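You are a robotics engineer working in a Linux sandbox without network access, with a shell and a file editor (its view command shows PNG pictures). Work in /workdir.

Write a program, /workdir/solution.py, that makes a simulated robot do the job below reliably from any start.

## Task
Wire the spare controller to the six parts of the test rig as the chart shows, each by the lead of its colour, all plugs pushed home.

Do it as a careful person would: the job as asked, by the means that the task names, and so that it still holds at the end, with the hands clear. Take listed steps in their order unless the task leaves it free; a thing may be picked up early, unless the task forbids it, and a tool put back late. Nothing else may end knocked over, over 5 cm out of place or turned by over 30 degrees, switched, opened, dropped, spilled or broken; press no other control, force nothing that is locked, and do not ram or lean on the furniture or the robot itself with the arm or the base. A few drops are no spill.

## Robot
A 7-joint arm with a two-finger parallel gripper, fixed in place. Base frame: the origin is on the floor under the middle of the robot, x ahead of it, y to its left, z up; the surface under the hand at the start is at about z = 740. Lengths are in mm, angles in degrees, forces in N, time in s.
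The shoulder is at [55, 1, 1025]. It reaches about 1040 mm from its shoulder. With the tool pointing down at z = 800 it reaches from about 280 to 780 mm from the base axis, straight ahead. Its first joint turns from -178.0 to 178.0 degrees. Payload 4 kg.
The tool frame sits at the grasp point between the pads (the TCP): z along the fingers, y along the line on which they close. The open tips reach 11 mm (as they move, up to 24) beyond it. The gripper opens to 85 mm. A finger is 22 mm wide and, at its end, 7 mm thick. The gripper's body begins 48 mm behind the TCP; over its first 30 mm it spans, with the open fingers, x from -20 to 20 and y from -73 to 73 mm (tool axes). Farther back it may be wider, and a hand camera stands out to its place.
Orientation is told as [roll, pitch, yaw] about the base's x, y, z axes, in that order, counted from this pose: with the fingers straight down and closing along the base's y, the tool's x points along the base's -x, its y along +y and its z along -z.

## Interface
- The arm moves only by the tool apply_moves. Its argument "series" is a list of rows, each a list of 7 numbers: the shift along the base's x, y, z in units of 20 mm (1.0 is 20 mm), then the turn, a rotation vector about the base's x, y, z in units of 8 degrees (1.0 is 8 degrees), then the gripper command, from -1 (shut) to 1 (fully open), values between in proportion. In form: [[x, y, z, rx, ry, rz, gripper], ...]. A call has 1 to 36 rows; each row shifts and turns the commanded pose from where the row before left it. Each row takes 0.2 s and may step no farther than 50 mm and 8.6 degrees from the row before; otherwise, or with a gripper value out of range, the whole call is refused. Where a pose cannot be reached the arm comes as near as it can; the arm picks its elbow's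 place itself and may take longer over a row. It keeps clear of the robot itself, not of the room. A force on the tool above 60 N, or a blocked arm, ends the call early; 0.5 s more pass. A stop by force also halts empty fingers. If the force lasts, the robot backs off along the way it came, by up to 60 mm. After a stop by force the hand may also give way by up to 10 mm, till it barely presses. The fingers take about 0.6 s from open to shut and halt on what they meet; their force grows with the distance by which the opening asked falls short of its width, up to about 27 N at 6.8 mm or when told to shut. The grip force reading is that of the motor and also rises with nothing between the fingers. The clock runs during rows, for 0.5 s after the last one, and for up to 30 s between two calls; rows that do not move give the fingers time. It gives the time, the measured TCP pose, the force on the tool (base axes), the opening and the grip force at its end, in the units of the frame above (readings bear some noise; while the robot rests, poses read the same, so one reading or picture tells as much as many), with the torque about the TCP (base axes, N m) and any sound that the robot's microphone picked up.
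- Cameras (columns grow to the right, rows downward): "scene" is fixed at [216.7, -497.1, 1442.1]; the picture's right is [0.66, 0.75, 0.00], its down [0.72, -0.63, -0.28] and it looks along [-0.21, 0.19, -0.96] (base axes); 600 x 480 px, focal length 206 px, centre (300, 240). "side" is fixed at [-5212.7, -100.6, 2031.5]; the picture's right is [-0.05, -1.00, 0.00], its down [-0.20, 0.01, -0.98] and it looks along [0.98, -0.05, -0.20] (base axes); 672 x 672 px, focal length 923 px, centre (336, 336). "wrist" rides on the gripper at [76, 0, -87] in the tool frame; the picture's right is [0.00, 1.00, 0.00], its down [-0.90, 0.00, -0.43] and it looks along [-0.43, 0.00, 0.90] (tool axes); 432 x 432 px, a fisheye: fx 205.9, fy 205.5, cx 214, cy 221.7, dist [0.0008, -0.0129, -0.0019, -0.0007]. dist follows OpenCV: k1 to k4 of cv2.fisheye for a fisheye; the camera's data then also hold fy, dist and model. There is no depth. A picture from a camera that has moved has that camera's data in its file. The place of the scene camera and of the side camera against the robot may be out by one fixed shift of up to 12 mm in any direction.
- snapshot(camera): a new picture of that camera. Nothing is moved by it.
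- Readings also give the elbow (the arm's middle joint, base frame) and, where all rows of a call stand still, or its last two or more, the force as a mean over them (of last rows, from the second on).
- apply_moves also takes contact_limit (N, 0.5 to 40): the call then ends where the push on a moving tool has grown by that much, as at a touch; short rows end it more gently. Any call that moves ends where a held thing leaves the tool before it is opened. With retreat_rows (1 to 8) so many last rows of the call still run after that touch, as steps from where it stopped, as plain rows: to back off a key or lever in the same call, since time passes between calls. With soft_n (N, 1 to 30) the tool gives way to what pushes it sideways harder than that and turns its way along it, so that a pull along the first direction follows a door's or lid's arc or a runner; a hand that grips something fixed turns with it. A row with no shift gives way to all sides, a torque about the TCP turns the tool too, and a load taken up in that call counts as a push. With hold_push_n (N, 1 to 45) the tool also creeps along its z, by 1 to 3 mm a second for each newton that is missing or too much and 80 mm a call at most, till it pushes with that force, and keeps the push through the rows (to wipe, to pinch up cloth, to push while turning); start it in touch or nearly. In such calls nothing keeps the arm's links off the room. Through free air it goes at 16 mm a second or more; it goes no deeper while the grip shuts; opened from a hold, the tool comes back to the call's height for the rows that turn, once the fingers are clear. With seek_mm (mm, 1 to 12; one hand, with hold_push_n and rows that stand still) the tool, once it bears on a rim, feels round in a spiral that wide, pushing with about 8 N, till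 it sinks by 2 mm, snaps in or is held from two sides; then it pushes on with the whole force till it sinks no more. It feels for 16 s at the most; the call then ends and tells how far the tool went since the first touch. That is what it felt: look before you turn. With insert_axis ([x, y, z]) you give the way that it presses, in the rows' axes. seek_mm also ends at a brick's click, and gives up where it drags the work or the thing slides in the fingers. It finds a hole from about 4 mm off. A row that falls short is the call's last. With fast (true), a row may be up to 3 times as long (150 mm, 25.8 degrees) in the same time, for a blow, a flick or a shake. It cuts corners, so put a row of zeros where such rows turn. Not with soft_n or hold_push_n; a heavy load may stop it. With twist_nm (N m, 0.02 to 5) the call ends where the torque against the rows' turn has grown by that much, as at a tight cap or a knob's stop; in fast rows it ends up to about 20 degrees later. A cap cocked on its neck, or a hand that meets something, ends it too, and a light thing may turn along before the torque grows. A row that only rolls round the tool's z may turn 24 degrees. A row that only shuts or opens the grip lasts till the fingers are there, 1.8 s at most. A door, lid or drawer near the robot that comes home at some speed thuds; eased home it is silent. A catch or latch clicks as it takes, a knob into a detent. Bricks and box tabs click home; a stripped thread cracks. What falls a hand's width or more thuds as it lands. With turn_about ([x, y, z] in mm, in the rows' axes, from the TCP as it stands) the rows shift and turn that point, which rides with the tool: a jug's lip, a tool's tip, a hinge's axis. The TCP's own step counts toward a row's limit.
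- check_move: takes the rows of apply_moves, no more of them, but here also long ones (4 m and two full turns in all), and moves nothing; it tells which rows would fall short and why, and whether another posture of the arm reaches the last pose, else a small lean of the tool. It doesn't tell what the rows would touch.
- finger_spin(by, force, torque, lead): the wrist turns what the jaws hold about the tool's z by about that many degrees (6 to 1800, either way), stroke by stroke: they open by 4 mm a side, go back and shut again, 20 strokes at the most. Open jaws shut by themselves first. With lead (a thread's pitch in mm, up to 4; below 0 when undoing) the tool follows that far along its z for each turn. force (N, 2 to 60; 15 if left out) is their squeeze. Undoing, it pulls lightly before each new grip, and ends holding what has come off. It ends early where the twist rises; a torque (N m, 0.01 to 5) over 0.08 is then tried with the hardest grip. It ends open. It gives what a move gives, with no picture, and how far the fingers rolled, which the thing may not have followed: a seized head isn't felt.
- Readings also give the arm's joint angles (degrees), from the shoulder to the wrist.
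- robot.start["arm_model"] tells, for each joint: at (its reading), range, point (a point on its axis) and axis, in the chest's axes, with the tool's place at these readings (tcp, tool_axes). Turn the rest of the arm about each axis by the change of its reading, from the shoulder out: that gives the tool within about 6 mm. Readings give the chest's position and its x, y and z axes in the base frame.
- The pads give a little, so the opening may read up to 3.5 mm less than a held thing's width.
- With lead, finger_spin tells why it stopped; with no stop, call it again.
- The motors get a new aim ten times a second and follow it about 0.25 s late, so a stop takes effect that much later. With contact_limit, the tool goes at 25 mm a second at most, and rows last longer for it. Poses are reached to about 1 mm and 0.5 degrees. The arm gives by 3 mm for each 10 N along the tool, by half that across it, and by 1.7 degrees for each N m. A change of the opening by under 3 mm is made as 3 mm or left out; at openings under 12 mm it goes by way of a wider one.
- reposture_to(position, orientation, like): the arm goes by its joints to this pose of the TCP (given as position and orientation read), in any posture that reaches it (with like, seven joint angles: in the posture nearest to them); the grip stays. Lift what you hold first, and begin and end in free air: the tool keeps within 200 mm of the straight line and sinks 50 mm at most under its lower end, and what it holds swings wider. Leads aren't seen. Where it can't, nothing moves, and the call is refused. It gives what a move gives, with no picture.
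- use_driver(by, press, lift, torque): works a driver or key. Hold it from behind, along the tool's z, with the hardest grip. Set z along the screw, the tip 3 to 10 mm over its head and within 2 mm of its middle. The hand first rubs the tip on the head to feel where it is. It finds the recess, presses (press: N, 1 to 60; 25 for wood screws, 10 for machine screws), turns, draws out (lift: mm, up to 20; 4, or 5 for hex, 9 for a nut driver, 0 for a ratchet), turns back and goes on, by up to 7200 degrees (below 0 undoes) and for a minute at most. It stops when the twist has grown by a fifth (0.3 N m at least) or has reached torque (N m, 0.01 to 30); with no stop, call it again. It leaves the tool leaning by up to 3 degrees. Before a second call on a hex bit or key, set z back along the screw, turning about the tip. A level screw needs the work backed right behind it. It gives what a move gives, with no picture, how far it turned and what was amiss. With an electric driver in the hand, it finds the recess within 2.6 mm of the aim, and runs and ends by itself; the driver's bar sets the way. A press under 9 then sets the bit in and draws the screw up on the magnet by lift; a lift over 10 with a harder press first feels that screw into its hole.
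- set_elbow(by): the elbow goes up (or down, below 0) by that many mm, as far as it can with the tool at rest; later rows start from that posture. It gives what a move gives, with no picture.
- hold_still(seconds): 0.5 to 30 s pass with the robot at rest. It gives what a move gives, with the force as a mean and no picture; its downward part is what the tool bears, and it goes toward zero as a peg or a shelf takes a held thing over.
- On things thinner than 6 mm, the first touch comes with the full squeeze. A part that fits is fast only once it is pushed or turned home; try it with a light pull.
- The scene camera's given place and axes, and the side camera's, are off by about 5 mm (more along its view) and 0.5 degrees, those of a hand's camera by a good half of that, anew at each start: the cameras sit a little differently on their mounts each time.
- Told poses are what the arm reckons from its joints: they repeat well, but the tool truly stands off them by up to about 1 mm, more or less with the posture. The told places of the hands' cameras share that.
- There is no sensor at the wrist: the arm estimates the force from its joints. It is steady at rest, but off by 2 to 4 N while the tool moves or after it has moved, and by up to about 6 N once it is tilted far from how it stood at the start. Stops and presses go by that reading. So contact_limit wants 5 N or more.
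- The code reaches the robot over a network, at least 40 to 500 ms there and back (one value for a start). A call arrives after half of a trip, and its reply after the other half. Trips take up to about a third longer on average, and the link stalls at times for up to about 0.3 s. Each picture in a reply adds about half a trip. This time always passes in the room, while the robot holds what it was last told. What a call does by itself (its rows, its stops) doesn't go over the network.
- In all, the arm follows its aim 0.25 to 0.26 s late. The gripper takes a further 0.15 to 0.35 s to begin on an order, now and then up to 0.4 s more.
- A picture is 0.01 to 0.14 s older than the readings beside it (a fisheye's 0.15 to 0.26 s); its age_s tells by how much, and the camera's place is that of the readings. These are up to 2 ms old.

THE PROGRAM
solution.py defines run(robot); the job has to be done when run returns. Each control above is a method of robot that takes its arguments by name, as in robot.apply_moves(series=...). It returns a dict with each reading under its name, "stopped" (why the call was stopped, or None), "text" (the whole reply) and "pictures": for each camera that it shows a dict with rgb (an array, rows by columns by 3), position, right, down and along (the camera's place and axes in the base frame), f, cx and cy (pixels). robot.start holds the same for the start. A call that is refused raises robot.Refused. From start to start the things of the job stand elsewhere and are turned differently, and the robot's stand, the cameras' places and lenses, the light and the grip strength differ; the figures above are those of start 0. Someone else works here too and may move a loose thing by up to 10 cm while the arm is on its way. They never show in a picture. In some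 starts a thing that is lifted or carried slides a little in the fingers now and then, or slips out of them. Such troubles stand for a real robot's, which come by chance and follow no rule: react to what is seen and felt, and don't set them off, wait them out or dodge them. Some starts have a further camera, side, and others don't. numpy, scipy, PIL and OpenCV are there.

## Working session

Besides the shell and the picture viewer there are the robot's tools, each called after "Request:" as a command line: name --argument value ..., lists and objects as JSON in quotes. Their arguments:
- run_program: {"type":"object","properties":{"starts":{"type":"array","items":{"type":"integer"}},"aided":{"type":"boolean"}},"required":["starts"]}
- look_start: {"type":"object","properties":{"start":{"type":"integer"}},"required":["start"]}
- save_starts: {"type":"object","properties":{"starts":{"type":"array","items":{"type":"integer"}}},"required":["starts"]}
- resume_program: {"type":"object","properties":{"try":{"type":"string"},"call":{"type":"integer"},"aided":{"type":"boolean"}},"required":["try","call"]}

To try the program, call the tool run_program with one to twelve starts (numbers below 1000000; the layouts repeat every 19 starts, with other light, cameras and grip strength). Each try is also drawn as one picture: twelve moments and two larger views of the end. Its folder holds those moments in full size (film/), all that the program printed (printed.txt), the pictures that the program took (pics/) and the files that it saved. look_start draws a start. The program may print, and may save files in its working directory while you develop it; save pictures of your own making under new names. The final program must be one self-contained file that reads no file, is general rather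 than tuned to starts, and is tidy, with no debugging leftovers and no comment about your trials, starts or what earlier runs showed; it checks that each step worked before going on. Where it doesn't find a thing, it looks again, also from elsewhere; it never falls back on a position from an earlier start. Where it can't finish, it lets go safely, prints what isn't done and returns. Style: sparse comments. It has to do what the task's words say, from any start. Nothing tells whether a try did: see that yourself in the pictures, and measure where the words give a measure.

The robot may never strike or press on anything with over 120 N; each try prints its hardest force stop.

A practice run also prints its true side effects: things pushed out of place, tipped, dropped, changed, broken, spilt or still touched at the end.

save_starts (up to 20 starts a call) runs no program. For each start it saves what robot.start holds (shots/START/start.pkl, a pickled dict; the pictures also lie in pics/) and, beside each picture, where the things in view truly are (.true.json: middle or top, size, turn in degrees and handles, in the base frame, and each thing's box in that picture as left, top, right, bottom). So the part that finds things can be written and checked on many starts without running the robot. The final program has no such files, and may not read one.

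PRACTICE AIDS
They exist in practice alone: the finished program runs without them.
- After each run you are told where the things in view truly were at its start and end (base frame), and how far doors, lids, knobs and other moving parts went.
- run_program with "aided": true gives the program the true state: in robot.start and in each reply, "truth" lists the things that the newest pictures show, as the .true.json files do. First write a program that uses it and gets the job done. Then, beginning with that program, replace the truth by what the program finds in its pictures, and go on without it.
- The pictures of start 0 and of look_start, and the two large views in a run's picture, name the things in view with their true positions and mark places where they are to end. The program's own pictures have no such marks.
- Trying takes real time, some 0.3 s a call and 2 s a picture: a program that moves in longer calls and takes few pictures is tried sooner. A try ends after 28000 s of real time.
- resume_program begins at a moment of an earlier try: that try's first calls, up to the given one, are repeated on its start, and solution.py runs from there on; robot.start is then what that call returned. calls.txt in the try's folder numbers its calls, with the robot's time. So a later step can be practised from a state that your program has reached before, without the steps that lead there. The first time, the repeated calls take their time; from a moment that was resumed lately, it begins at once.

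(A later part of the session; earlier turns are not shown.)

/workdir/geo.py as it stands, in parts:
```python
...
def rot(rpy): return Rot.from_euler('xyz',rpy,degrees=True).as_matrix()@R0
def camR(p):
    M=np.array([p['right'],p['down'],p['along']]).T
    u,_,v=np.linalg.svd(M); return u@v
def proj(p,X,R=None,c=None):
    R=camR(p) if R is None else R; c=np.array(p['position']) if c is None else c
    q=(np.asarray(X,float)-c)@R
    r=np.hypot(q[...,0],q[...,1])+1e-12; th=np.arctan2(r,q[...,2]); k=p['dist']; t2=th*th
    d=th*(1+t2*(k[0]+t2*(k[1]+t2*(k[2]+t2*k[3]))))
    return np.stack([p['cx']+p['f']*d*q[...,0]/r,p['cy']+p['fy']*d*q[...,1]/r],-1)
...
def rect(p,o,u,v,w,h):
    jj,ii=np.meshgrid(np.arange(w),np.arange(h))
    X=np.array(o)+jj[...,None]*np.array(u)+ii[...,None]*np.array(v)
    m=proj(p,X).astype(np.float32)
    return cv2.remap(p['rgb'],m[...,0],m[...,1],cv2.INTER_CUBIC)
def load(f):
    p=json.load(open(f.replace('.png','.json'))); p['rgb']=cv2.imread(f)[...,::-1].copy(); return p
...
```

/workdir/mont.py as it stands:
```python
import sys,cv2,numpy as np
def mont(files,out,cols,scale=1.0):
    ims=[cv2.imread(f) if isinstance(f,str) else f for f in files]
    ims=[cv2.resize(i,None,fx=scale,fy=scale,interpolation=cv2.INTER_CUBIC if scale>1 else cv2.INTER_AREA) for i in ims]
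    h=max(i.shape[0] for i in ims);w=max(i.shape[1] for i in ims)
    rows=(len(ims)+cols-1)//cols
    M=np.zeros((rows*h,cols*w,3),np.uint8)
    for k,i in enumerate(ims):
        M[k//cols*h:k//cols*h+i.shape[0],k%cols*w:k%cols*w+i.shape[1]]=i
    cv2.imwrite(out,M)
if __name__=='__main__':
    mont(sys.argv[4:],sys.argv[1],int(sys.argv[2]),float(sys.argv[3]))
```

View /workdir/v/a.png

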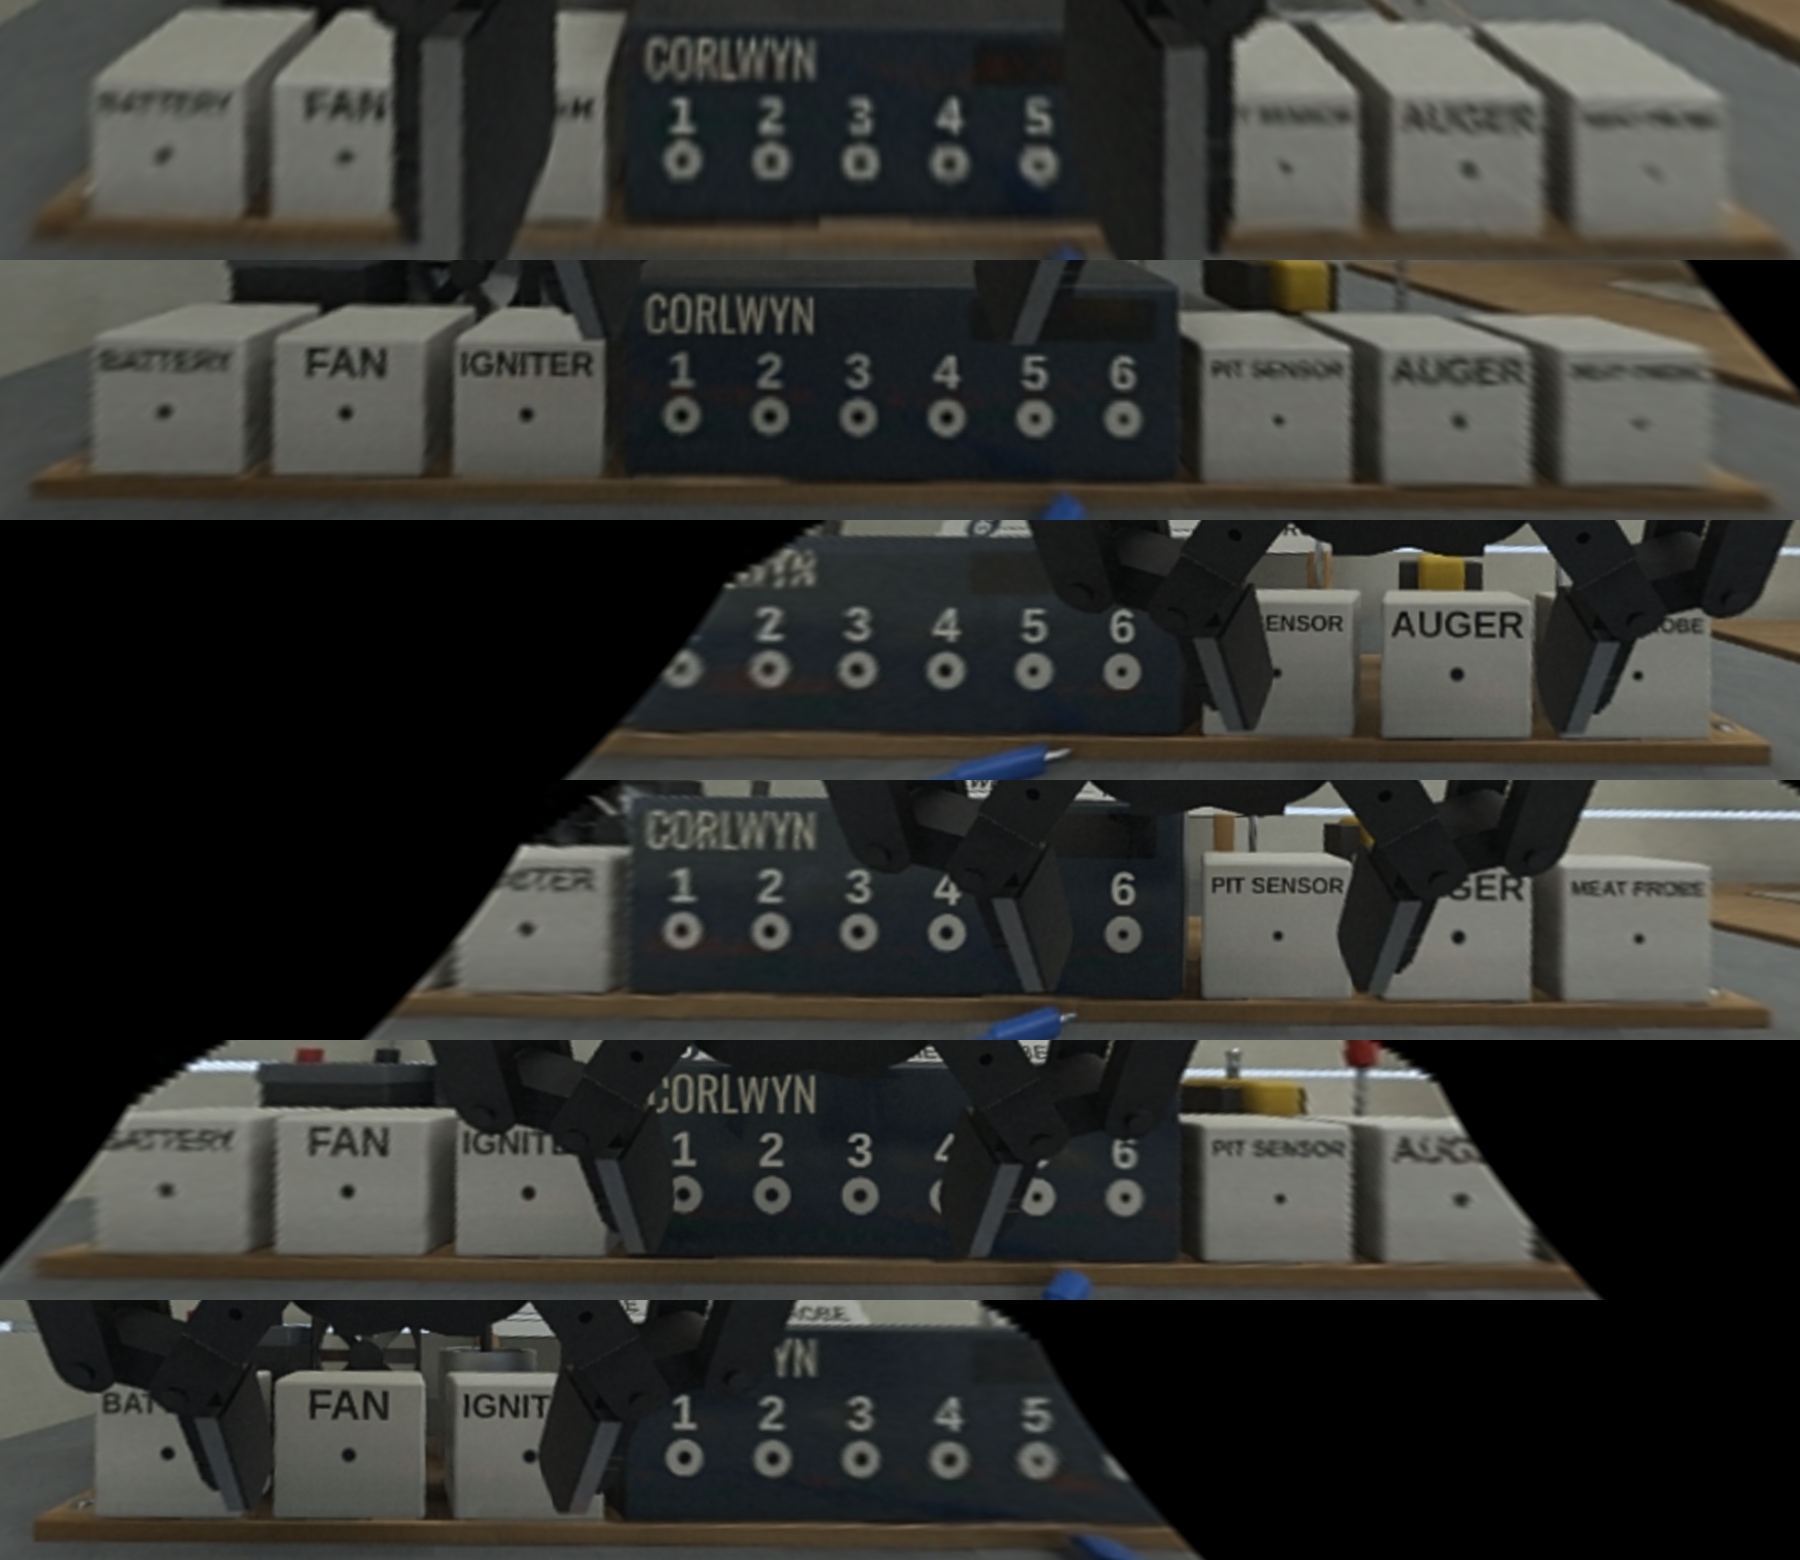

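```bash
cd /workdir; cat > dev.py <<'E'
import numpy as np, pickle, os, sys
from scipy.spatial.transform import Rotation as Rot
from geo import *
class Arm:
    def __init__(s,robot):
        s.r=robot; s.last=robot.start; s.g=1.0; s.out=[]
    def pose(s): return np.array(s.last['position']),rot(s.last['orientation'])
    def show(s,tag):
        l=s.last
        print(tag,l['position'],l['orientation'],'F',l['force'],'M',l['moment'],'w',l['grip_width'],l['gripper_force'],l['stopped'],l['time_s'],{k:v for k,v in l.items() if k not in ('position','orientation','force','moment','grip_width','gripper_force','stopped','time_s','text','truth','pictures','joint angles','elbow','chest position','chest axes',"joints allow a turn about the tool's z of")})
    def rows(s,rows,tag='rows',**k):
        s.last=s.r.apply_moves(series=[list(map(float,r)) for r in rows],**k); s.show(tag); return s.last
    def width(s,w,n=4):
        s.g=w/42.5-1; return s.rows([[0]*6+[s.g]]*n,'width %g'%w)
    def by(s,d,step=40,**k):
        d=np.array(d,float); n=int(max(1,np.ceil(np.linalg.norm(d)/step)))
        return s.rows([[*(d/n/20),0,0,0,s.g]]*n,'by %s'%d,**k)
    def go(s,p,R,w=None,step=40,**k):
        if w is not None: s.g=w/42.5-1
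        p0,R_=s.pose()
        d=np.array(p)-p0; w=Rot.from_matrix(R@R_.T).as_rotvec(degrees=True)
        n=int(max(1,np.ceil(np.linalg.norm(d)/step),np.ceil(np.linalg.norm(w)/8)))
        return s.rows([[*(d/n/20),*(w/n/8),s.g]]*n+[[0]*6+[s.g]],'go %s'%np.round(p,1),**k)
    def snap(s,cam='wrist'):
        r=s.r.snapshot(camera=cam); r['pose']=s.pose(); r['w']=s.last['grip_width']; s.out.append(dict(r)); pickle.dump(s.out,open('out.pkl','wb')); return r
    def truth(s,name):
        return [(t['centre'],t.get('tilt')) for t in s.last.get('truth',[]) if t['name']==name]
E
cat > solution.py <<'E'
import sys; sys.path.insert(0,'/workdir')
from dev import *
def run(robot):
    a=Arm(robot)
    a.go([430,100,900],rot([0,0,0]))
    for i in range(3): a.by([0,0,0])
    for i in range(6): a.by([0.3,0,0])
    for i in range(6): a.by([0,0.3,0])
    for i in range(6): a.by([0,0,-0.3])
    for i in range(3): a.go([430,100,900],rot([0,0,0]))
    for w in [85,60,45,35,28,22,16,12,0]:
        a.go([420,-130,775],rot([0,0,90]),w); a.width(w)
        a.snap()
        a.by([0,0,-30],step=2,contact_limit=6)
        a.by([0,0,0])
    print(a.last['text'])
    a.go([420,-130,900],rot([0,0,90]),30)
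    for y in [0,90,180]:
        a.go([330,400,1050],rot([0,-60,y-10]) if y<100 else rot([0,0,40]),30); a.snap('scene'); a.snap('side')
E
```

```text
(no output)
```

Request:
run_program --starts '[4]'

```text
start 4: the program ran to its end; ended at 101 s after 80 calls; force stops 0; side effects: none; picture: runs/003_start4/film.png
truly, at the start (base frame, mm): blue lead middle [452.0, 369.0, 743.0]; blue plug middle [383.0, 635.0, 746.0], turned 147.0 degrees; blue plug middle [562.0, 121.0, 746.0], turned -50.0 degrees; red lead middle [379.0, 280.0, 743.0]; red plug middle [348.0, 547.0, 746.0], turned -163.0 degrees; red plug middle [361.0, 5.0, 746.0], turned 134.0 degrees; orange lead middle [494.0, 155.0, 743.0]; orange plug middle [487.0, 430.0, 746.0], turned -173.0 degrees; orange plug middle [511.0, -120.0, 746.0], turned -38.0 degrees; yellow lead middle [341.0, 216.0, 743.0]; yellow plug middle [340.0, 491.0, 746.0], turned 9.0 degrees; yellow plug middle [347.0, -60.0, 746.0], turned 147.0 degrees; green lead middle [502.0, 45.0, 743.0]; green plug middle [531.0, 321.0, 746.0], turned -4.0 degrees; green plug middle [474.0, -231.0, 746.0], turned 179.0 degrees; white lead middle [340.0, 184.0, 743.0]
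truly, at the end (base frame, mm): blue lead middle [452.0, 369.0, 743.0]; blue plug middle [383.0, 635.0, 746.0], turned 147.0 degrees; blue plug middle [562.0, 121.0, 746.0], turned -50.0 degrees; red lead middle [379.0, 280.0, 743.0]; red plug middle [348.0, 547.0, 746.0], turned -163.0 degrees; red plug middle [361.0, 5.0, 746.0], turned 134.0 degrees; orange lead middle [494.0, 155.0, 743.0]; orange plug middle [487.0, 430.0, 746.0], turned -173.0 degrees; orange plug middle [511.0, -120.0, 746.0], turned -38.0 degrees; yellow lead middle [341.0, 216.0, 743.0]; yellow plug middle [340.0, 491.0, 746.0], turned 9.0 degrees; yellow plug middle [347.0, -60.0, 746.0], turned 147.0 degrees; green lead middle [502.0, 45.0, 743.0]; green plug middle [531.0, 321.0, 746.0], turned -4.0 degrees; green plug middle [474.0, -231.0, 746.0], turned 179.0 degrees; white lead middle [340.0, 184.0, 743.0]
as asked; the commanded pose now lies on the row's line, as far along as the tool got 78.1 {'stopped in row 3': "the force on the tool changed by as much as was asked; the commanded pose now lies on the row's line, as far along as the tool got"}
by [0. 0. 0.] [416.1, -67.9, 764.5] [0.6, 0.5, 62.9] F [-1.8, -1.5, 0.5] M [0.18, -0.29, -0.15] w 11.9 0.0 None 79.1 {'mean force': [-1.72, -1.41, 0.52]}
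go [ 420 -130  775] [416.1, -67.9, 764.5] [0.6, 0.5, 62.9] F [-1.6, -1.2, -0.2] M [0.16, -0.26, -0.14] w 0.0 27.2 None 80.5 {'out of reach, approached as far as the arm can': 'row 1 (row 1: joint 6, 7 at its end (1 is at the shoulder); short by 16.0 mm and 7.0 degrees)'}
width 0 [416.1, -67.9, 764.5] [0.6, 0.5, 62.9] F [-1.7, -1.4, -0.2] M [0.19, -0.28, -0.14] w 0.0 27.3 None 82.1 {'mean force': [-1.62, -1.29, -0.14]}
by [  0.   0. -30.] [416.2, -68.0, 764.0] [0.6, 0.5, 63.0] F [-1.8, -1.3, 1.3] M [0.2, -0.24, -0.13] w 0.0 27.1 stopped in row 3: the force on the tool changed by as much as was asked; the commanded pose now lies on the row's line, as far along as the tool got 84.0 {'stopped in row 3': "the force on the tool changed by as much as was asked; the commanded pose now lies on the row's line, as far along as the tool got"}
by [0. 0. 0.] [416.2, -68.0, 764.1] [0.6, 0.5, 62.9] F [-1.7, -1.4, 1.1] M [0.19, -0.24, -0.13] w 0.0 27.8 None 85.0 {'mean force': [-1.77, -1.36, 1.16]}
time_s: 85.0
position: [416.2, -68.0, 764.1]
orientation: [0.6, 0.5, 62.9]
force: [-1.7, -1.4, 1.1]
mean force: [-1.77, -1.36, 1.16]
moment: [0.19, -0.24, -0.13]
grip_width: 0.0
gripper_force: 27.8
joint angles: [-50.3, 103.9, -112.3, 120.4, 90.6, 116.5, 175.7]
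elbow: [311.1, -324.9, 929.8]
joints allow a turn about the tool's z of: [350.0, 0.0]
chest position: [0.1, -0.1, 1024.8]
chest axes: [[1.0, 0.0, 0.0], [0.0, 1.0, 0.0], [0.0, 0.0, 1.0]]
go [ 420 -130  900] [414.7, -68.7, 765.9] [0.6, 0.6, 63.0] F [-0.2, -0.8, -0.5] M [0.19, -0.04, -0.16] w 29.9 0.1 None 86.5 {'out of reach, approached as far as the arm can': 'row 1 (row 1: joint 6, 7 at its end (1 is at the shoulder); short by 35.0 mm and 7.0 degrees)'}
go [ 330  400 1050] [330.3, 399.6, 1049.9] [0.3, -59.8, -10.1] F [-0.7, -2.7, 1.3] M [0.4, 0.05, 0.49] w 29.9 0.1 None 90.7 {}
go [ 330  400 1050] [331.3, 399.9, 1050.0] [-0.8, -60.0, 80.5] F [-2.2, 0.6, -0.2] M [-0.35, -0.63, -0.26] w 29.9 0.1 None 95.1 {}
go [ 330  400 1050] [329.8, 400.2, 1050.2] [0.1, -0.3, 39.6] F [0.2, -1.7, 0.7] M [0.2, 0.01, -0.03] w 29.9 0.1 None 99.5 {}
```

```bash
cd /workdir; cut -c1-190 runs/003_start4/printed.txt | head -42
```

```text
go [430 100 900] [429.8, 100.5, 900.2] [0.0, 0.0, 0.0] F [-0.2, -0.5, 0.8] M [0.08, -0.16, -0.09] w 85.3 0.0 None 1.7 {}
by [0. 0. 0.] [429.9, 100.3, 900.4] [0.0, 0.0, 0.0] F [-0.2, -0.4, 0.8] M [0.09, -0.14, -0.09] w 85.3 0.1 None 2.7 {'mean force': [-0.21, -0.47, 0.82]}
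by [0. 0. 0.] [429.9, 100.3, 900.4] [0.0, 0.0, 0.0] F [-0.3, -0.5, 0.8] M [0.09, -0.15, -0.1] w 85.3 0.0 None 3.6 {'mean force': [-0.22, -0.47, 0.82]}
by [0. 0. 0.] [429.9, 100.3, 900.4] [0.0, 0.0, 0.0] F [-0.2, -0.4, 0.9] M [0.09, -0.15, -0.1] w 85.3 0.1 None 4.6 {'mean force': [-0.22, -0.47, 0.83]}
by [0.3 0.  0. ] [429.9, 100.3, 900.4] [0.0, 0.0, 0.0] F [-0.2, -0.5, 0.8] M [0.09, -0.15, -0.1] w 85.3 0.0 None 5.6 {}
by [0.3 0.  0. ] [431.0, 99.8, 900.4] [0.0, 0.0, 0.0] F [0.2, -1.2, 0.7] M [0.18, -0.06, -0.11] w 85.3 0.1 None 6.6 {}
by [0.3 0.  0. ] [430.9, 99.9, 900.4] [0.0, 0.0, 0.0] F [0.3, -1.1, 0.8] M [0.17, -0.04, -0.1] w 85.3 0.1 None 7.6 {}
by [0.3 0.  0. ] [430.9, 99.9, 900.4] [0.0, 0.0, 0.0] F [0.1, -1.2, 0.7] M [0.18, -0.06, -0.11] w 85.3 0.2 None 8.6 {}
by [0.3 0.  0. ] [430.9, 99.9, 900.4] [0.0, 0.0, 0.0] F [0.2, -1.1, 0.7] M [0.18, -0.06, -0.11] w 85.3 0.1 None 9.6 {}
by [0.3 0.  0. ] [432.3, 100.1, 900.2] [0.0, 0.0, 0.0] F [-0.2, -0.8, 1.1] M [0.13, -0.11, -0.06] w 85.3 0.0 None 10.6 {}
by [0.  0.3 0. ] [432.3, 100.1, 900.2] [0.0, 0.0, 0.0] F [-0.3, -0.9, 1.1] M [0.14, -0.12, -0.06] w 85.3 0.0 None 11.6 {}
by [0.  0.3 0. ] [432.3, 100.1, 900.2] [0.0, 0.0, 0.0] F [-0.2, -0.8, 1.2] M [0.13, -0.11, -0.05] w 85.3 0.1 None 12.6 {}
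by [0.  0.3 0. ] [431.5, 100.7, 900.3] [0.0, 0.0, 0.0] F [-0.1, -1.3, 1.6] M [0.22, -0.11, -0.06] w 85.3 0.1 None 13.5 {}
by [0.  0.3 0. ] [432.1, 101.5, 900.2] [0.0, 0.0, 0.0] F [-0.9, -1.2, 1.7] M [0.2, -0.26, -0.05] w 85.3 0.1 None 14.5 {}
by [0.  0.3 0. ] [432.1, 101.5, 900.1] [0.0, 0.0, 0.0] F [-0.9, -1.2, 1.7] M [0.19, -0.26, -0.06] w 85.3 0.0 None 15.5 {}
by [0.  0.3 0. ] [432.1, 101.5, 900.1] [0.0, 0.0, 0.0] F [-0.9, -1.1, 1.7] M [0.19, -0.25, -0.05] w 85.3 0.1 None 16.5 {}
by [ 0.   0.  -0.3] [432.1, 101.4, 899.3] [0.0, 0.0, 0.0] F [-0.7, -1.1, 1.9] M [0.16, -0.2, -0.06] w 85.3 0.2 None 17.5 {}
by [ 0.   0.  -0.3] [432.0, 101.5, 899.3] [0.0, 0.0, 0.0] F [-0.8, -1.0, 2.0] M [0.15, -0.22, -0.06] w 85.3 0.1 None 18.5 {}
by [ 0.   0.  -0.3] [432.0, 101.5, 899.4] [0.0, 0.0, 0.0] F [-0.8, -1.1, 2.0] M [0.16, -0.21, -0.05] w 85.3 0.1 None 19.5 {}
by [ 0.   0.  -0.3] [432.0, 101.5, 899.3] [0.0, 0.0, 0.0] F [-0.8, -1.0, 2.0] M [0.15, -0.21, -0.07] w 85.3 0.0 None 20.5 {}
by [ 0.   0.  -0.3] [432.0, 101.5, 898.3] [0.0, 0.0, 0.0] F [-0.5, -1.3, 2.1] M [0.19, -0.18, -0.05] w 85.3 0.1 None 21.4 {}
by [ 0.   0.  -0.3] [432.0, 101.5, 898.4] [0.0, 0.0, 0.0] F [-0.5, -1.3, 2.1] M [0.2, -0.18, -0.05] w 85.3 0.0 None 22.4 {}
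go [430 100 900] [430.1, 100.4, 899.3] [0.0, 0.0, 0.0] F [-0.5, -0.8, 2.3] M [0.09, -0.15, -0.04] w 85.3 0.1 None 23.6 {}
go [430 100 900] [430.1, 100.5, 900.3] [0.0, 0.0, 0.0] F [-0.3, -1.2, 1.6] M [0.16, -0.11, -0.04] w 85.3 0.0 None 24.8 {}
go [430 100 900] [429.6, 99.5, 900.3] [0.0, 0.0, 0.0] F [-0.6, -1.4, 1.0] M [0.21, -0.15, -0.04] w 85.3 0.1 None 26.0 {}
go [ 420 -130  775] [421.6, -64.2, 810.9] [-0.3, -0.2, 64.5] F [0.1, -1.3, 0.4] M [0.21, 0.03, -0.01] w 85.3 0.0 None 29.5 {'out of reach, approached as far as the arm can': 'row 9 (row 9: j
width 85 [421.8, -64.1, 811.1] [-0.3, -0.1, 64.4] F [0.1, -1.3, 0.6] M [0.21, 0.03, -0.01] w 85.3 0.1 None 31.1 {'mean force': [0.05, -1.3, 0.57]}
by [  0.   0. -30.] [420.6, -64.9, 790.2] [0.1, 0.2, 64.0] F [-0.6, -1.2, 0.4] M [0.1, -0.15, -0.01] w 85.3 0.0 None 34.7 {'out of reach, approached as far as the arm can': 'row 12 (row 12: 
by [0. 0. 0.] [420.7, -64.9, 790.2] [0.1, 0.2, 64.0] F [-0.6, -1.2, 0.5] M [0.09, -0.14, 0.0] w 85.3 0.1 None 35.7 {'mean force': [-0.64, -1.15, 0.46]}
go [ 420 -130  775] [420.6, -64.9, 790.2] [0.1, 0.2, 64.0] F [-0.6, -1.2, 0.5] M [0.09, -0.15, 0.01] w 60.1 0.1 None 37.2 {'out of reach, approached as far as the arm can': 'row 1 (row 1: jo
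width 60 [420.6, -64.9, 790.2] [0.1, 0.2, 64.0] F [-0.6, -1.2, 0.5] M [0.1, -0.16, 0.01] w 60.1 0.2 None 38.8 {'mean force': [-0.61, -1.17, 0.45]}
by [  0.   0. -30.] [418.1, -65.4, 776.9] [0.2, 0.2, 63.5] F [-1.5, -1.7, 1.0] M [0.21, -0.28, -0.08] w 60.1 0.2 None 41.6 {'out of reach, approached as far as the arm can': 'row 8 (row 8: j
by [0. 0. 0.] [418.2, -65.5, 777.0] [0.1, 0.2, 63.5] F [-1.5, -1.6, 1.0] M [0.21, -0.29, -0.08] w 60.1 0.1 None 42.6 {'mean force': [-1.54, -1.66, 1.02]}
go [ 420 -130  775] [418.0, -65.6, 776.8] [0.2, 0.5, 63.5] F [-0.8, -1.1, 0.2] M [0.11, -0.2, -0.09] w 45.4 0.1 None 44.1 {'out of reach, approached as far as the arm can': 'row 1 (row 1: jo
width 45 [418.0, -65.6, 776.9] [0.2, 0.5, 63.5] F [-0.8, -1.2, 0.2] M [0.13, -0.2, -0.09] w 45.4 0.0 None 45.6 {'mean force': [-0.78, -1.18, 0.21]}
by [  0.   0. -30.] [417.3, -66.8, 769.9] [0.2, 0.5, 63.5] F [-1.8, -1.3, 0.7] M [0.23, -0.3, -0.04] w 45.4 0.0 None 47.9 {'out of reach, approached as far as the arm can': 'row 5 (row 5: jo
by [0. 0. 0.] [417.4, -66.8, 769.9] [0.2, 0.5, 63.5] F [-1.7, -1.4, 0.7] M [0.24, -0.3, -0.04] w 45.4 0.1 None 49.0 {'mean force': [-1.75, -1.3, 0.64]}
go [ 420 -130  775] [417.4, -66.8, 769.9] [0.2, 0.5, 63.5] F [-1.8, -1.3, 0.7] M [0.23, -0.29, -0.04] w 35.3 0.2 None 50.5 {'out of reach, approached as far as the arm can': 'row 1 (row 1: j
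width 35 [417.4, -66.8, 769.9] [0.2, 0.5, 63.5] F [-1.7, -1.3, 0.6] M [0.23, -0.28, -0.04] w 35.3 0.1 None 52.1 {'mean force': [-1.72, -1.3, 0.63]}
by [  0.   0. -30.] [415.6, -67.7, 763.3] [0.5, 0.8, 63.0] F [-1.3, -1.5, 4.0] M [0.23, -0.08, -0.08] w 35.3 0.0 None 54.4 {'out of reach, approached as far as the arm can': 'row 5 (row 5: j
by [0. 0. 0.] [415.6, -67.7, 763.3] [0.5, 0.8, 63.0] F [-1.3, -1.1, 3.4] M [0.26, -0.16, -0.06] w 35.3 0.2 None 55.4 {'mean force': [-1.31, -0.99, 3.43]}
go [ 420 -130  775] [416.1, -68.1, 763.8] [0.2, 0.7, 62.9] F [-0.2, -2.6, 3.6] M [0.3, -0.26, -0.12] w 28.4 1.2 None 56.9 {'out of reach, approached as far as the arm can': 'row 1 (row 1: jo
```

```bash
cd /workdir; ls -la --time-style=full-iso runs/003_start4 | head -12; grep -E "stopped in" runs/003_start4/printed.txt | cut -c1-130; python3 - <<'E'
import cv2,glob
from mont import mont
a=cv2.imread('shots/13/pics/000_scene.png')[0:230,230:420]
b=cv2.imread('shots/14/pics/000_scene.png')[50:280,410:600]
c=cv2.imread('shots/9/pics/000_scene.png')[0:230,410:600]
d=cv2.imread('shots/4/pics/000_scene.png')[0:230,380:570]
e=cv2.imread('shots/11/pics/000_scene.png')[0:230,270:460]
mont([a,b,c,d,e],'v/a.png',5,2)
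E
```

```text
total 12556
drwxr-xr-x 4 agent agent     4096 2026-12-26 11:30:38.027047533 +0000 .
drwxr-xr-x 4 agent agent     4096 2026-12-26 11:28:48.467043528 +0000 ..
-rw-r--r-- 1 agent agent     1698 1970-01-01 00:00:00.000000000 +0000 calls.txt
drwxr-xr-x 2 agent agent     4096 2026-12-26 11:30:38.015047532 +0000 film
-rw-r--r-- 1 agent agent  1109045 1970-01-01 00:00:00.000000000 +0000 film.png
-rw-r--r-- 1 agent agent 11705107 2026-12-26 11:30:28.663047191 +0000 out.pkl
drwxr-xr-x 2 agent agent     4096 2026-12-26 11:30:28.639333594 +0000 pics
-rw-r--r-- 1 agent agent    12578 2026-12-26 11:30:26.079047096 +0000 printed.txt
-rw-r--r-- 1 agent agent      730 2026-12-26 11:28:48.472481714 +0000 solution.py
by [  0.   0. -30.] [416.0, -68.1, 763.8] [0.1, 0.6, 63.0] F [-1.8, -1.7, 1.4] M [0.27, -0.23, -0.11] w 28.4 0.1 stopped in row 3:
by [  0.   0. -30.] [415.4, -67.9, 764.4] [0.6, 0.5, 63.0] F [-1.1, -1.9, 1.3] M [0.23, -0.18, -0.1] w 22.3 0.1 stopped in row 3: 
by [  0.   0. -30.] [416.2, -68.0, 764.5] [0.6, 0.5, 63.0] F [-1.1, -1.6, 2.1] M [0.18, -0.15, -0.11] w 15.8 0.1 stopped in row 3:
by [  0.   0. -30.] [416.1, -67.9, 764.5] [0.5, 0.5, 62.9] F [-1.8, -1.3, 0.6] M [0.18, -0.27, -0.14] w 11.9 0.1 stopped in row 3:
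by [  0.   0. -30.] [416.2, -68.0, 764.0] [0.6, 0.5, 63.0] F [-1.8, -1.3, 1.3] M [0.2, -0.24, -0.13] w 0.0 27.1 stopped in row 3: 
```

View /workdir/v/a.png

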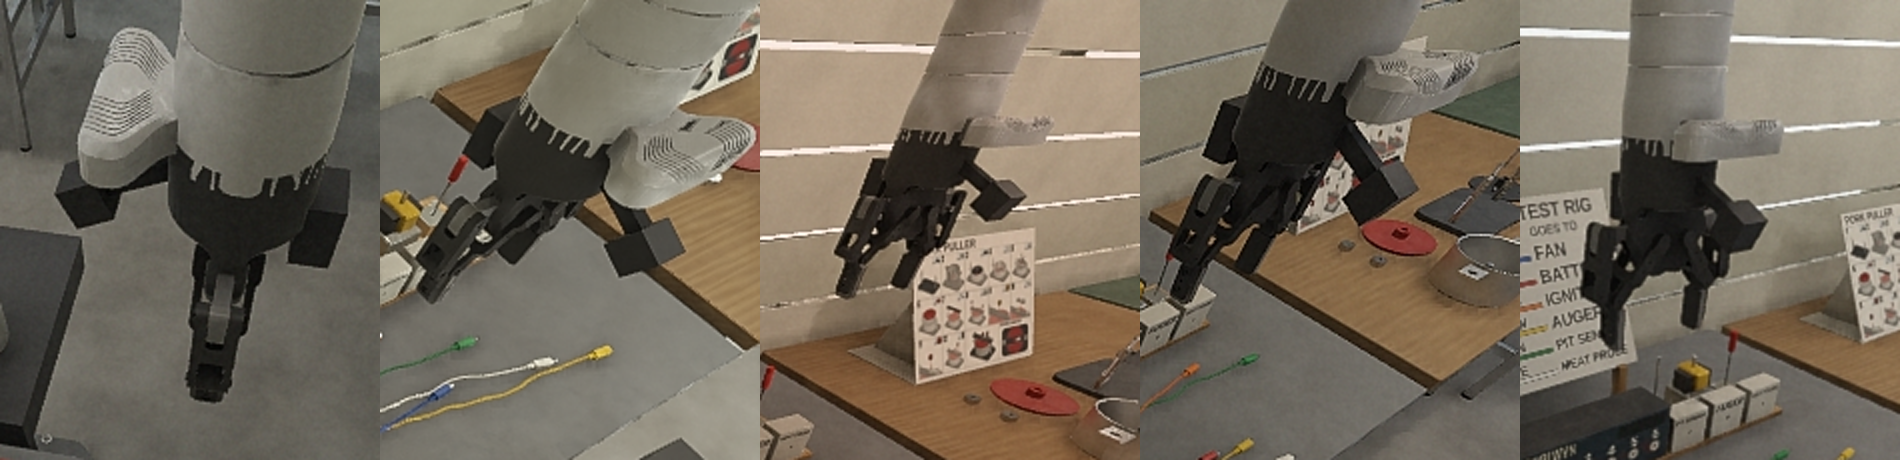

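```bash
cd /workdir; cat > rigfit.py <<'E'
from geo import *
from scipy.optimize import least_squares
from scipy import ndimage as ndi
US=np.array([368,278,188,110,66,22,-22,-66,-110,-188,-278,-368.])
def frame(rig):
    a=rig[3]; return np.array(rig[:3]),np.array([np.cos(a),np.sin(a),0]),np.array([-np.sin(a),np.cos(a),0])
def hole(p,c,n,u,ring,rad=6):
    s=.25;N=int((rad+14)/s)
    o=c-N*s*u-N*s*np.array([0,0,1.])
    im=rect(p,o,u*s,[0,0,s],2*N+1,2*N+1).astype(np.float32).mean(2)
    m=int(12/s); yy,xx=np.mgrid[-m:m+1,-m:m+1]*s; r=np.hypot(xx,yy)
    T=(r>3).astype(np.float32)*((r<9.5) if ring else 1)
    T=cv2.GaussianBlur(T.astype(np.float32),(0,0),.8/s)
    C=cv2.matchTemplate(im,T,cv2.TM_CCOEFF_NORMED)
    i,j=np.unravel_index(C.argmax(),C.shape)
    if not(0<i<C.shape[0]-1 and 0<j<C.shape[1]-1): return None,0
    f=lambda a,b,c:0.5*(a-c)/(a-2*b+c)
    X=o+(j+m+f(*C[i,j-1:j+2]))*s*u+(i+m+f(*C[i-1:i+2,j]))*s*np.array([0,0,1.])
    return proj(p,X),C.max()
if __name__=='__main__':
    o=pickle.load(open('runs/002_start4/out.pkl','rb'))
    P=[x['pictures']['wrist'] for x in o]
    rig=np.array([579.5,189,782.5,0])
    c,n,u=frame(rig)
    obs=[]
    for k,p in enumerate(P[:10]):
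        for i,U in enumerate(US):
            uv,q=hole(p,c+U*u,n,u,abs(U)<150)
            if q>.8: obs.append((k,i,uv))
    print(len(obs))
    def res(x,free=False):
        c,n,u=frame(x[:4]); r=[]
        for k,i,uv in obs:
            p=P[k];R=camR(p)
            X=c+US[i]*u
            if free: X=X+x[12+3*i:15+3*i]
            r.append(proj(p,X,R@Rot.from_rotvec(x[7:10]).as_matrix(),p['position']+R@x[4:7])-uv+x[10:12])
        return np.r_[np.ravel(r),x[4:7]/3*.5,x[7:10]/.005*.5,x[10:12]*100,x[12:]*.1]
    s=least_squares(res,np.r_[rig,np.zeros(8)]); print(s.x.round(4),np.sqrt(np.mean(s.fun[:-8]**2)))
    r=s.fun[:-8].reshape(-1,2)
    for k in range(10): print(k,[(i,*r[j].round(1).tolist()) for j,(kk,i,_) in enumerate(obs) if kk==k])
    s=least_squares(res,np.r_[s.x,np.zeros(36)],args=(True,)); print(s.x[:12].round(4),s.x[12:].reshape(-1,3).round(2))
E
python3 rigfit.py
```

```text
87
[ 5.799190e+02  1.880705e+02  7.862378e+02  1.400000e-03  1.176000e-01
  2.275200e+00 -1.018000e+00 -5.200000e-03 -3.800000e-03 -7.500000e-03
  0.000000e+00 -1.000000e-04] 0.2654140535823912
0 [(0, 0.2, 0.2), (1, 0.5, 0.1), (3, 0.2, 0.0), (4, 0.2, 0.1), (5, 0.2, 0.1), (6, 0.2, 0.1), (7, 0.2, 0.1), (9, -0.2, 0.2), (10, -0.2, 0.1)]
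1 [(0, 0.1, 0.1), (1, 0.3, 0.1), (2, 0.4, 0.1), (3, -0.1, -0.1), (4, -0.1, -0.0), (5, -0.1, 0.0), (6, -0.1, 0.0), (7, -0.1, -0.0), (8, -0.1, -0.1), (9, -0.3, 0.0), (10, -0.2, -0.1), (11, -0.2, 0.1)]
2 [(3, 0.2, 0.3), (4, -0.3, -0.1), (5, -0.4, -0.1), (6, -0.5, -0.1), (7, -0.5, -0.2), (8, -0.7, -0.3), (10, -1.4, -0.5)]
3 [(2, -0.1, -0.1), (3, -0.2, -0.0), (4, -0.2, -0.0), (5, -0.2, 0.0), (6, -0.3, -0.0), (8, -0.3, -0.0), (9, -1.0, 0.1), (10, -0.6, 0.0), (11, -0.2, 0.1)]
4 [(1, -0.1, 0.1), (2, -0.0, 0.1), (3, -0.3, 0.1), (4, -0.3, 0.1), (6, -0.2, -0.1), (7, 0.1, -0.0), (8, -0.3, 0.0), (9, -0.3, -0.0), (10, -0.0, 0.1), (11, 0.1, 0.1)]
5 [(0, 0.1, 0.1), (1, 0.2, 0.0), (2, 0.5, 0.0), (3, 0.4, -0.1), (4, 0.1, -0.0), (5, 0.1, 0.0), (7, 0.7, 0.3), (8, 0.1, -0.0), (9, -0.1, -0.1), (10, 0.1, -0.1)]
6 [(0, 0.2, -0.0), (1, 0.5, -0.0), (2, 0.9, -0.1), (3, 0.1, -0.1), (5, 0.2, 0.0), (6, 0.1, -0.0), (7, 0.2, -0.0), (8, 0.1, -0.0)]
7 [(1, 0.6, 0.1), (3, -0.1, -0.0), (4, -0.1, -0.0), (5, -0.1, -0.0), (6, -0.1, -0.0), (7, -0.0, -0.0)]
8 [(0, 1.1, -0.1), (2, 0.8, 0.0), (3, 0.1, -0.1), (4, 0.1, -0.0), (5, 0.1, -0.1)]
9 [(0, 0.2, 0.1), (1, 0.2, 0.1), (2, 0.3, 0.1), (3, -0.2, -0.1), (4, -0.2, -0.1), (5, -0.2, 0.0), (6, -0.1, 0.0), (7, -0.0, 0.0), (8, -0.0, 0.0), (9, -0.2, 0.2), (10, -0.1, 0.2)]
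[ 5.790356e+02  1.880583e+02  7.862454e+02  6.000000e-04  4.830000e-02
  2.094700e+00 -1.277500e+00 -4.300000e-03 -4.200000e-03 -7.500000e-03
  0.000000e+00 -0.000000e+00] [[-0.32 -1.22 -0.05]
 [ 0.09 -0.82 -0.26]
 [-0.18 -1.08  0.  ]
 [ 0.33 -0.19 -0.15]
 [ 0.19 -0.07 -0.07]
 [ 0.14 -0.08 -0.02]
 [ 0.12  0.02  0.03]
 [-0.06 -0.13  0.07]
 [ 0.08  0.19  0.09]
 [-0.16  0.99  0.07]
 [-0.32  1.39  0.34]
 [ 0.1   1.   -0.04]]
```

```bash
cd /workdir; cat > kin.py <<'E'
from geo import *
UP=np.array([0,0,1.])
def toolR(d,tilt,side=-1,roll=0):
    d=np.array([np.cos(np.radians(d)),np.sin(np.radians(d)),0]); t=np.radians(tilt)
    z=np.sin(t)*d-np.cos(t)*UP; x=side*(np.cos(t)*d+np.sin(t)*UP)
    return Rot.from_rotvec(d*np.radians(roll)).as_matrix()@np.array([x,np.cross(z,x),z]).T
class Kin:
    def __init__(s,start):
        m=start['arm_model']; c=np.array(start['chest position'])
        s.at=np.array(m['at']); s.pt=np.array(m['point'])+c; s.ax=np.array(m['axis']); s.ax/=np.linalg.norm(s.ax,axis=1)[:,None]
        s.tcp=np.array(m['tcp'])+c; s.R=np.array(m['tool_axes']).T; s.lim=np.array(m['range'])
    def fk(s,q):
        Rs=Rot.from_rotvec(s.ax*np.radians(q-s.at)[:,None]).as_matrix()
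        R=np.eye(3);t=np.zeros(3);P=[];A=[]
        for i in range(7):
            P.append(R@s.pt[i]+t);A.append(R@s.ax[i])
            t=t+R@(s.pt[i]-Rs[i]@s.pt[i]);R=R@Rs[i]
        return R@s.tcp+t,R@s.R,np.array(P),np.array(A)
    def ik(s,p,R,q,fix=None,it=30):
        q=np.array(q,float)
        for _ in range(it):
            t,M,P,A=s.fk(q)
            e=np.r_[(p-t)/300,Rot.from_matrix(R@M.T).as_rotvec()]
            if np.abs(e).max()<1e-4: return q,True
            J=np.vstack([np.cross(A,t-P).T/300,A.T])
            if fix is not None: J[:,fix]=0
            d=J.T@np.linalg.solve(J@J.T+1e-4*np.eye(6),e)
            q+=np.degrees(d)*min(1,.4/np.abs(d).max())
        return q,False
if __name__=='__main__':
    np.set_printoptions(precision=0,suppress=True,linewidth=200)
    k=Kin(pickle.load(open('shots/4/start.pkl','rb')))
    # does the arm follow least joint motion?
    q=np.array([-7.2, 31.5, -66.4, 93.3, 29.7, 75.1, 116.0]); p,R=np.array([400,240,1000.]),rot([0,0,0])
    for p1,R1,qq in [([450,240,900],rot([0,-30,0]),[18.6, 24.7, -34.7, 121.6, 70.1, 38.1, 73.7]),([500,-60,810],rot([0,-30,0]),[-37.6, 37.1, -34.6, 134.2, 141.1, 20.8, 54.7]),([500,240,810],rot([0,-30,0]),[14.3, 42.4, -36.5, 119.4, 95.3, 41.4, 55.8]),([500,540,810],rot([0,-30,0]),[45.0, 63.2, -39.1, 66.5, 72.7, 64.6, 79.2])]:
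        w=Rot.from_matrix(R1@R.T).as_rotvec()
        for f in np.linspace(0,1,20): q,ok=k.ik(p+(np.array(p1)-p)*f,Rot.from_rotvec(w*f).as_matrix()@R,q)
        print(q,np.array(qq),k.fk(np.array(qq))[0]); q=np.array(qq);p=np.array(p1,float);R=R1
    def table(p,d,tilt=15):
        print(p,d)
        R=toolR(d,tilt); az=np.degrees(np.arctan2(p[1],p[0]-60))
        for j3 in [-90,-60,-30,0,30,60,90]:
            for s5 in [0,90,-90,180]:
              q,ok=k.ik(np.array(p,float),R,[az+j3*.5,40,j3,100,s5,50,d+180-az-s5],fix=2,it=60)
              if ok: break
            q=(q+180)%360-180
            if q[5]<0: q[4]+=180;q[5]*=-1;q[6]+=180;q=(q+180)%360-180
            print('   ',ok,q,k.fk(q)[2][3])
    table([490,-100,805],0);table([490,60,805],0);table([560,250,805],0);table([560,550,805],0);table([400,500,765],90);table([400,0,765],-90)
E
python3 kin.py
```

```text
[ 12.  28. -45. 121.  74.  43.  71.] [ 19.  25. -35. 122.  70.  38.  74.] [450. 239. 900.]
[-35.  36. -31. 135. 147.  19.  48.] [-38.  37. -35. 134. 141.  21.  55.] [501. -60. 810.]
[ 14.  42. -37. 119.  95.  42.  56.] [ 14.  42. -36. 119.  95.  41.  56.] [500. 239. 810.]
[ 45.  63. -40.  67.  74.  65.  79.] [ 45.  63. -39.  66.  73.  65.  79.] [501. 540. 810.]
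[490, -100, 805] 0
    True [-62.  75. -90. 120.  90.  75. 120.] [ 241. -363. 1137.]
    True [-55.  49. -60. 120.  76.  39. 127.] [ 232. -263. 1305.]
    True [-38.  36. -30. 120.  47.  18. 151.] [ 248. -154. 1368.]
    True [ -16.   32.    0.  121.  -18.   13. -147.] [ 270.  -66. 1384.]
    True [   6.   34.   30.  122.  -60.   24. -107.] [ 296.   17. 1373.]
    True [ 24.  44.  60. 123. -76.  44. -94.] [ 336.  114. 1322.]
    True [ 33.  69.  90. 123. -87.  78. -89.] [ 396.  207. 1172.]
[490, 60, 805] 0
    True [-37.  75. -90. 121.  92.  81.  94.] [ 378. -251. 1140.]
    True [-30.  48. -60. 121.  80.  44.  98.] [ 325. -162. 1309.]
    True [-12.  35. -30. 122.  61.  22. 112.] [ 292.  -57. 1371.]
    True [ 10.  31.   0. 123.  12.  12. 159.] [ 274.   30. 1386.]
    True [  31.   33.   30.  124.  -51.   18. -140.] [ 262.  116. 1376.]
    True [  50.   44.   60.  124.  -74.   37. -119.] [ 255.  220. 1326.]
    True [  59.   68.   90.  125.  -86.   71. -113.] [ 270.  332. 1177.]
[560, 250, 805] 0
    True [ -7.  80. -90.  95.  95.  89.  92.] [ 469.  -64. 1102.]
    True [ -2.  59. -60.  95.  74.  59.  96.] [ 416.  -22. 1248.]
    True [ 12.  46. -30.  96.  50.  39. 110.] [ 355.   57. 1319.]
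    True [ 31.  42.   0.  97.  16.  30. 137.] [ 304.  138. 1339.]
    True [ 49.  44.  30.  98. -26.  31. 172.] [ 257.  221. 1324.]
    True [  65.   55.   60.   98.  -59.   46. -163.] [ 215.  312. 1262.]
    True [  72.   76.   90.   98.  -83.   75. -153.] [ 197.  386. 1121.]
[560, 550, 805] 0
    True [ 38.  84. -90.  36. 101.  90. 106.] [ 397.  248. 1073.]
    True [ 40.  76. -60.  36.  72.  80. 107.] [ 380.  253. 1129.]
    True [ 45.  70. -30.  37.  43.  71. 113.] [ 345.  274. 1170.]
    True [ 53.  67.   0.  38.  13.  66. 123.] [ 301.  305. 1186.]
    True [ 61.  69.  30.  39. -18.  67. 134.] [ 257.  340. 1175.]
    True [ 68.  74.  60.  39. -48.  73. 144.] [ 223.  371. 1137.]
    True [ 70.  82.  90.  40. -77.  83. 149.] [ 211.  390. 1077.]
[400, 500, 765] 90
    True [ 17.  87. -90.  85.  90.  76. 168.] [ 465.  112. 1056.]
    True [ 22.  67. -60.  85.  63.  50. 176.] [ 422.  134. 1192.]
    True [  34.   55.  -30.   85.   27.   34. -161.] [ 347.  187. 1269.]
    True [  51.   50.    0.   86.  -18.   33. -127.] [ 269.  248. 1293.]
    True [  68.   53.   30.   87.  -52.   44. -102.] [ 193.  312. 1274.]
    True [ 82.  64.  60.  88. -76.  63. -91.] [ 122.  375. 1204.]
    True [ 88.  83.  90.  88. -98.  90. -90.] [  86.  418. 1069.]
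[400, 0, 765] -90
    True [-32.  84. -90. 124.  85. 102.  -1.] [ 406. -234. 1076.]
    True [-26.  56. -60. 124.  74.  64.   7.] [ 367. -159. 1266.]
    True [ -8.  41. -30. 124.  59.  40.  20.] [ 331.  -47. 1343.]
    True [ 13.  37.   0. 125.  35.  26.  44.] [ 306.   51. 1363.]
    True [ 35.  39.  30. 126. -10.  22.  89.] [ 285.  148. 1349.]
    True [ 53.  51.  60. 127. -53.  35. 132.] [ 266.  260. 1284.]
    True [ 62.  77.  90. 127. -73.  69. 152.] [ 262.  359. 1112.]
```

```bash
cd /workdir; cat > solution.py <<'E'
import sys; sys.path.insert(0,'/workdir')
from dev import *
from kin import *
def rpy(R): return Rot.from_matrix(R@R0).as_euler('xyz',degrees=True).tolist()
def run(robot):
    a=Arm(robot); k=Kin(robot.start)
    p=np.array([400,250,1000.]);R=toolR(0,15)
    q,ok=k.ik(p,R,[70,40,60,100,120,-50,20],fix=2); print(q,ok)
    a.last=robot.reposture_to(position=p.tolist(),orientation=rpy(R),like=q.tolist()); print(a.last['text'])
    J=lambda:print('    ',a.last['joint angles'])
    for p,R in [([450,190,900],toolR(0,30)),([500,190,820],toolR(0,15)),([480,60,830],toolR(45,30)),([480,320,830],toolR(-45,30)),([520,190,800],toolR(0,55)),([500,190,830],toolR(0,30,roll=35)),([500,190,830],toolR(0,30,roll=-35)),([530,190,840],toolR(0,0)),([520,-90,815],toolR(0,15)),([520,470,815],toolR(0,15))]:
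        a.go(p,R); J(); a.snap()
    R=toolR(90,15)
    d=np.array([0,1.,0]); front=np.array([487,430+24-10,746.])
    low=front-25*d-5*UP
    p=low-R@np.array([11,0,24.3])
    a.go(p+[0,0,60],R,24); J(); a.snap()
    a.go(p+[0,0,8],R); a.snap()
    a.by([0,0,-12],step=1.5,contact_limit=5); a.by([0,0,0]); a.by([0,0,1]); a.snap()
    a.width(0,5); a.snap()
    a.by([0,0,60]); a.snap()
    c=np.array([579.5,188+187,784.5]); R=toolR(0,15); d=np.array([1.,0,0])
    tip=R@np.array([11,0,24.3])+35*d+5*UP
    a.go(c-40*d-tip+10*UP,R,step=20); J(); a.snap(); a.snap('scene')
    a.go(c-15*d-tip,R); a.snap()
    a.go(c-4*d-tip,R); a.snap()
    for i in range(14):
        a.by(d*1.5)
        if i%3==0: a.snap()
        if abs(a.last['force'][0])>35: break
    print(a.last['text'])
    a.snap();a.snap('scene')
E
```

```text
(no output)
```

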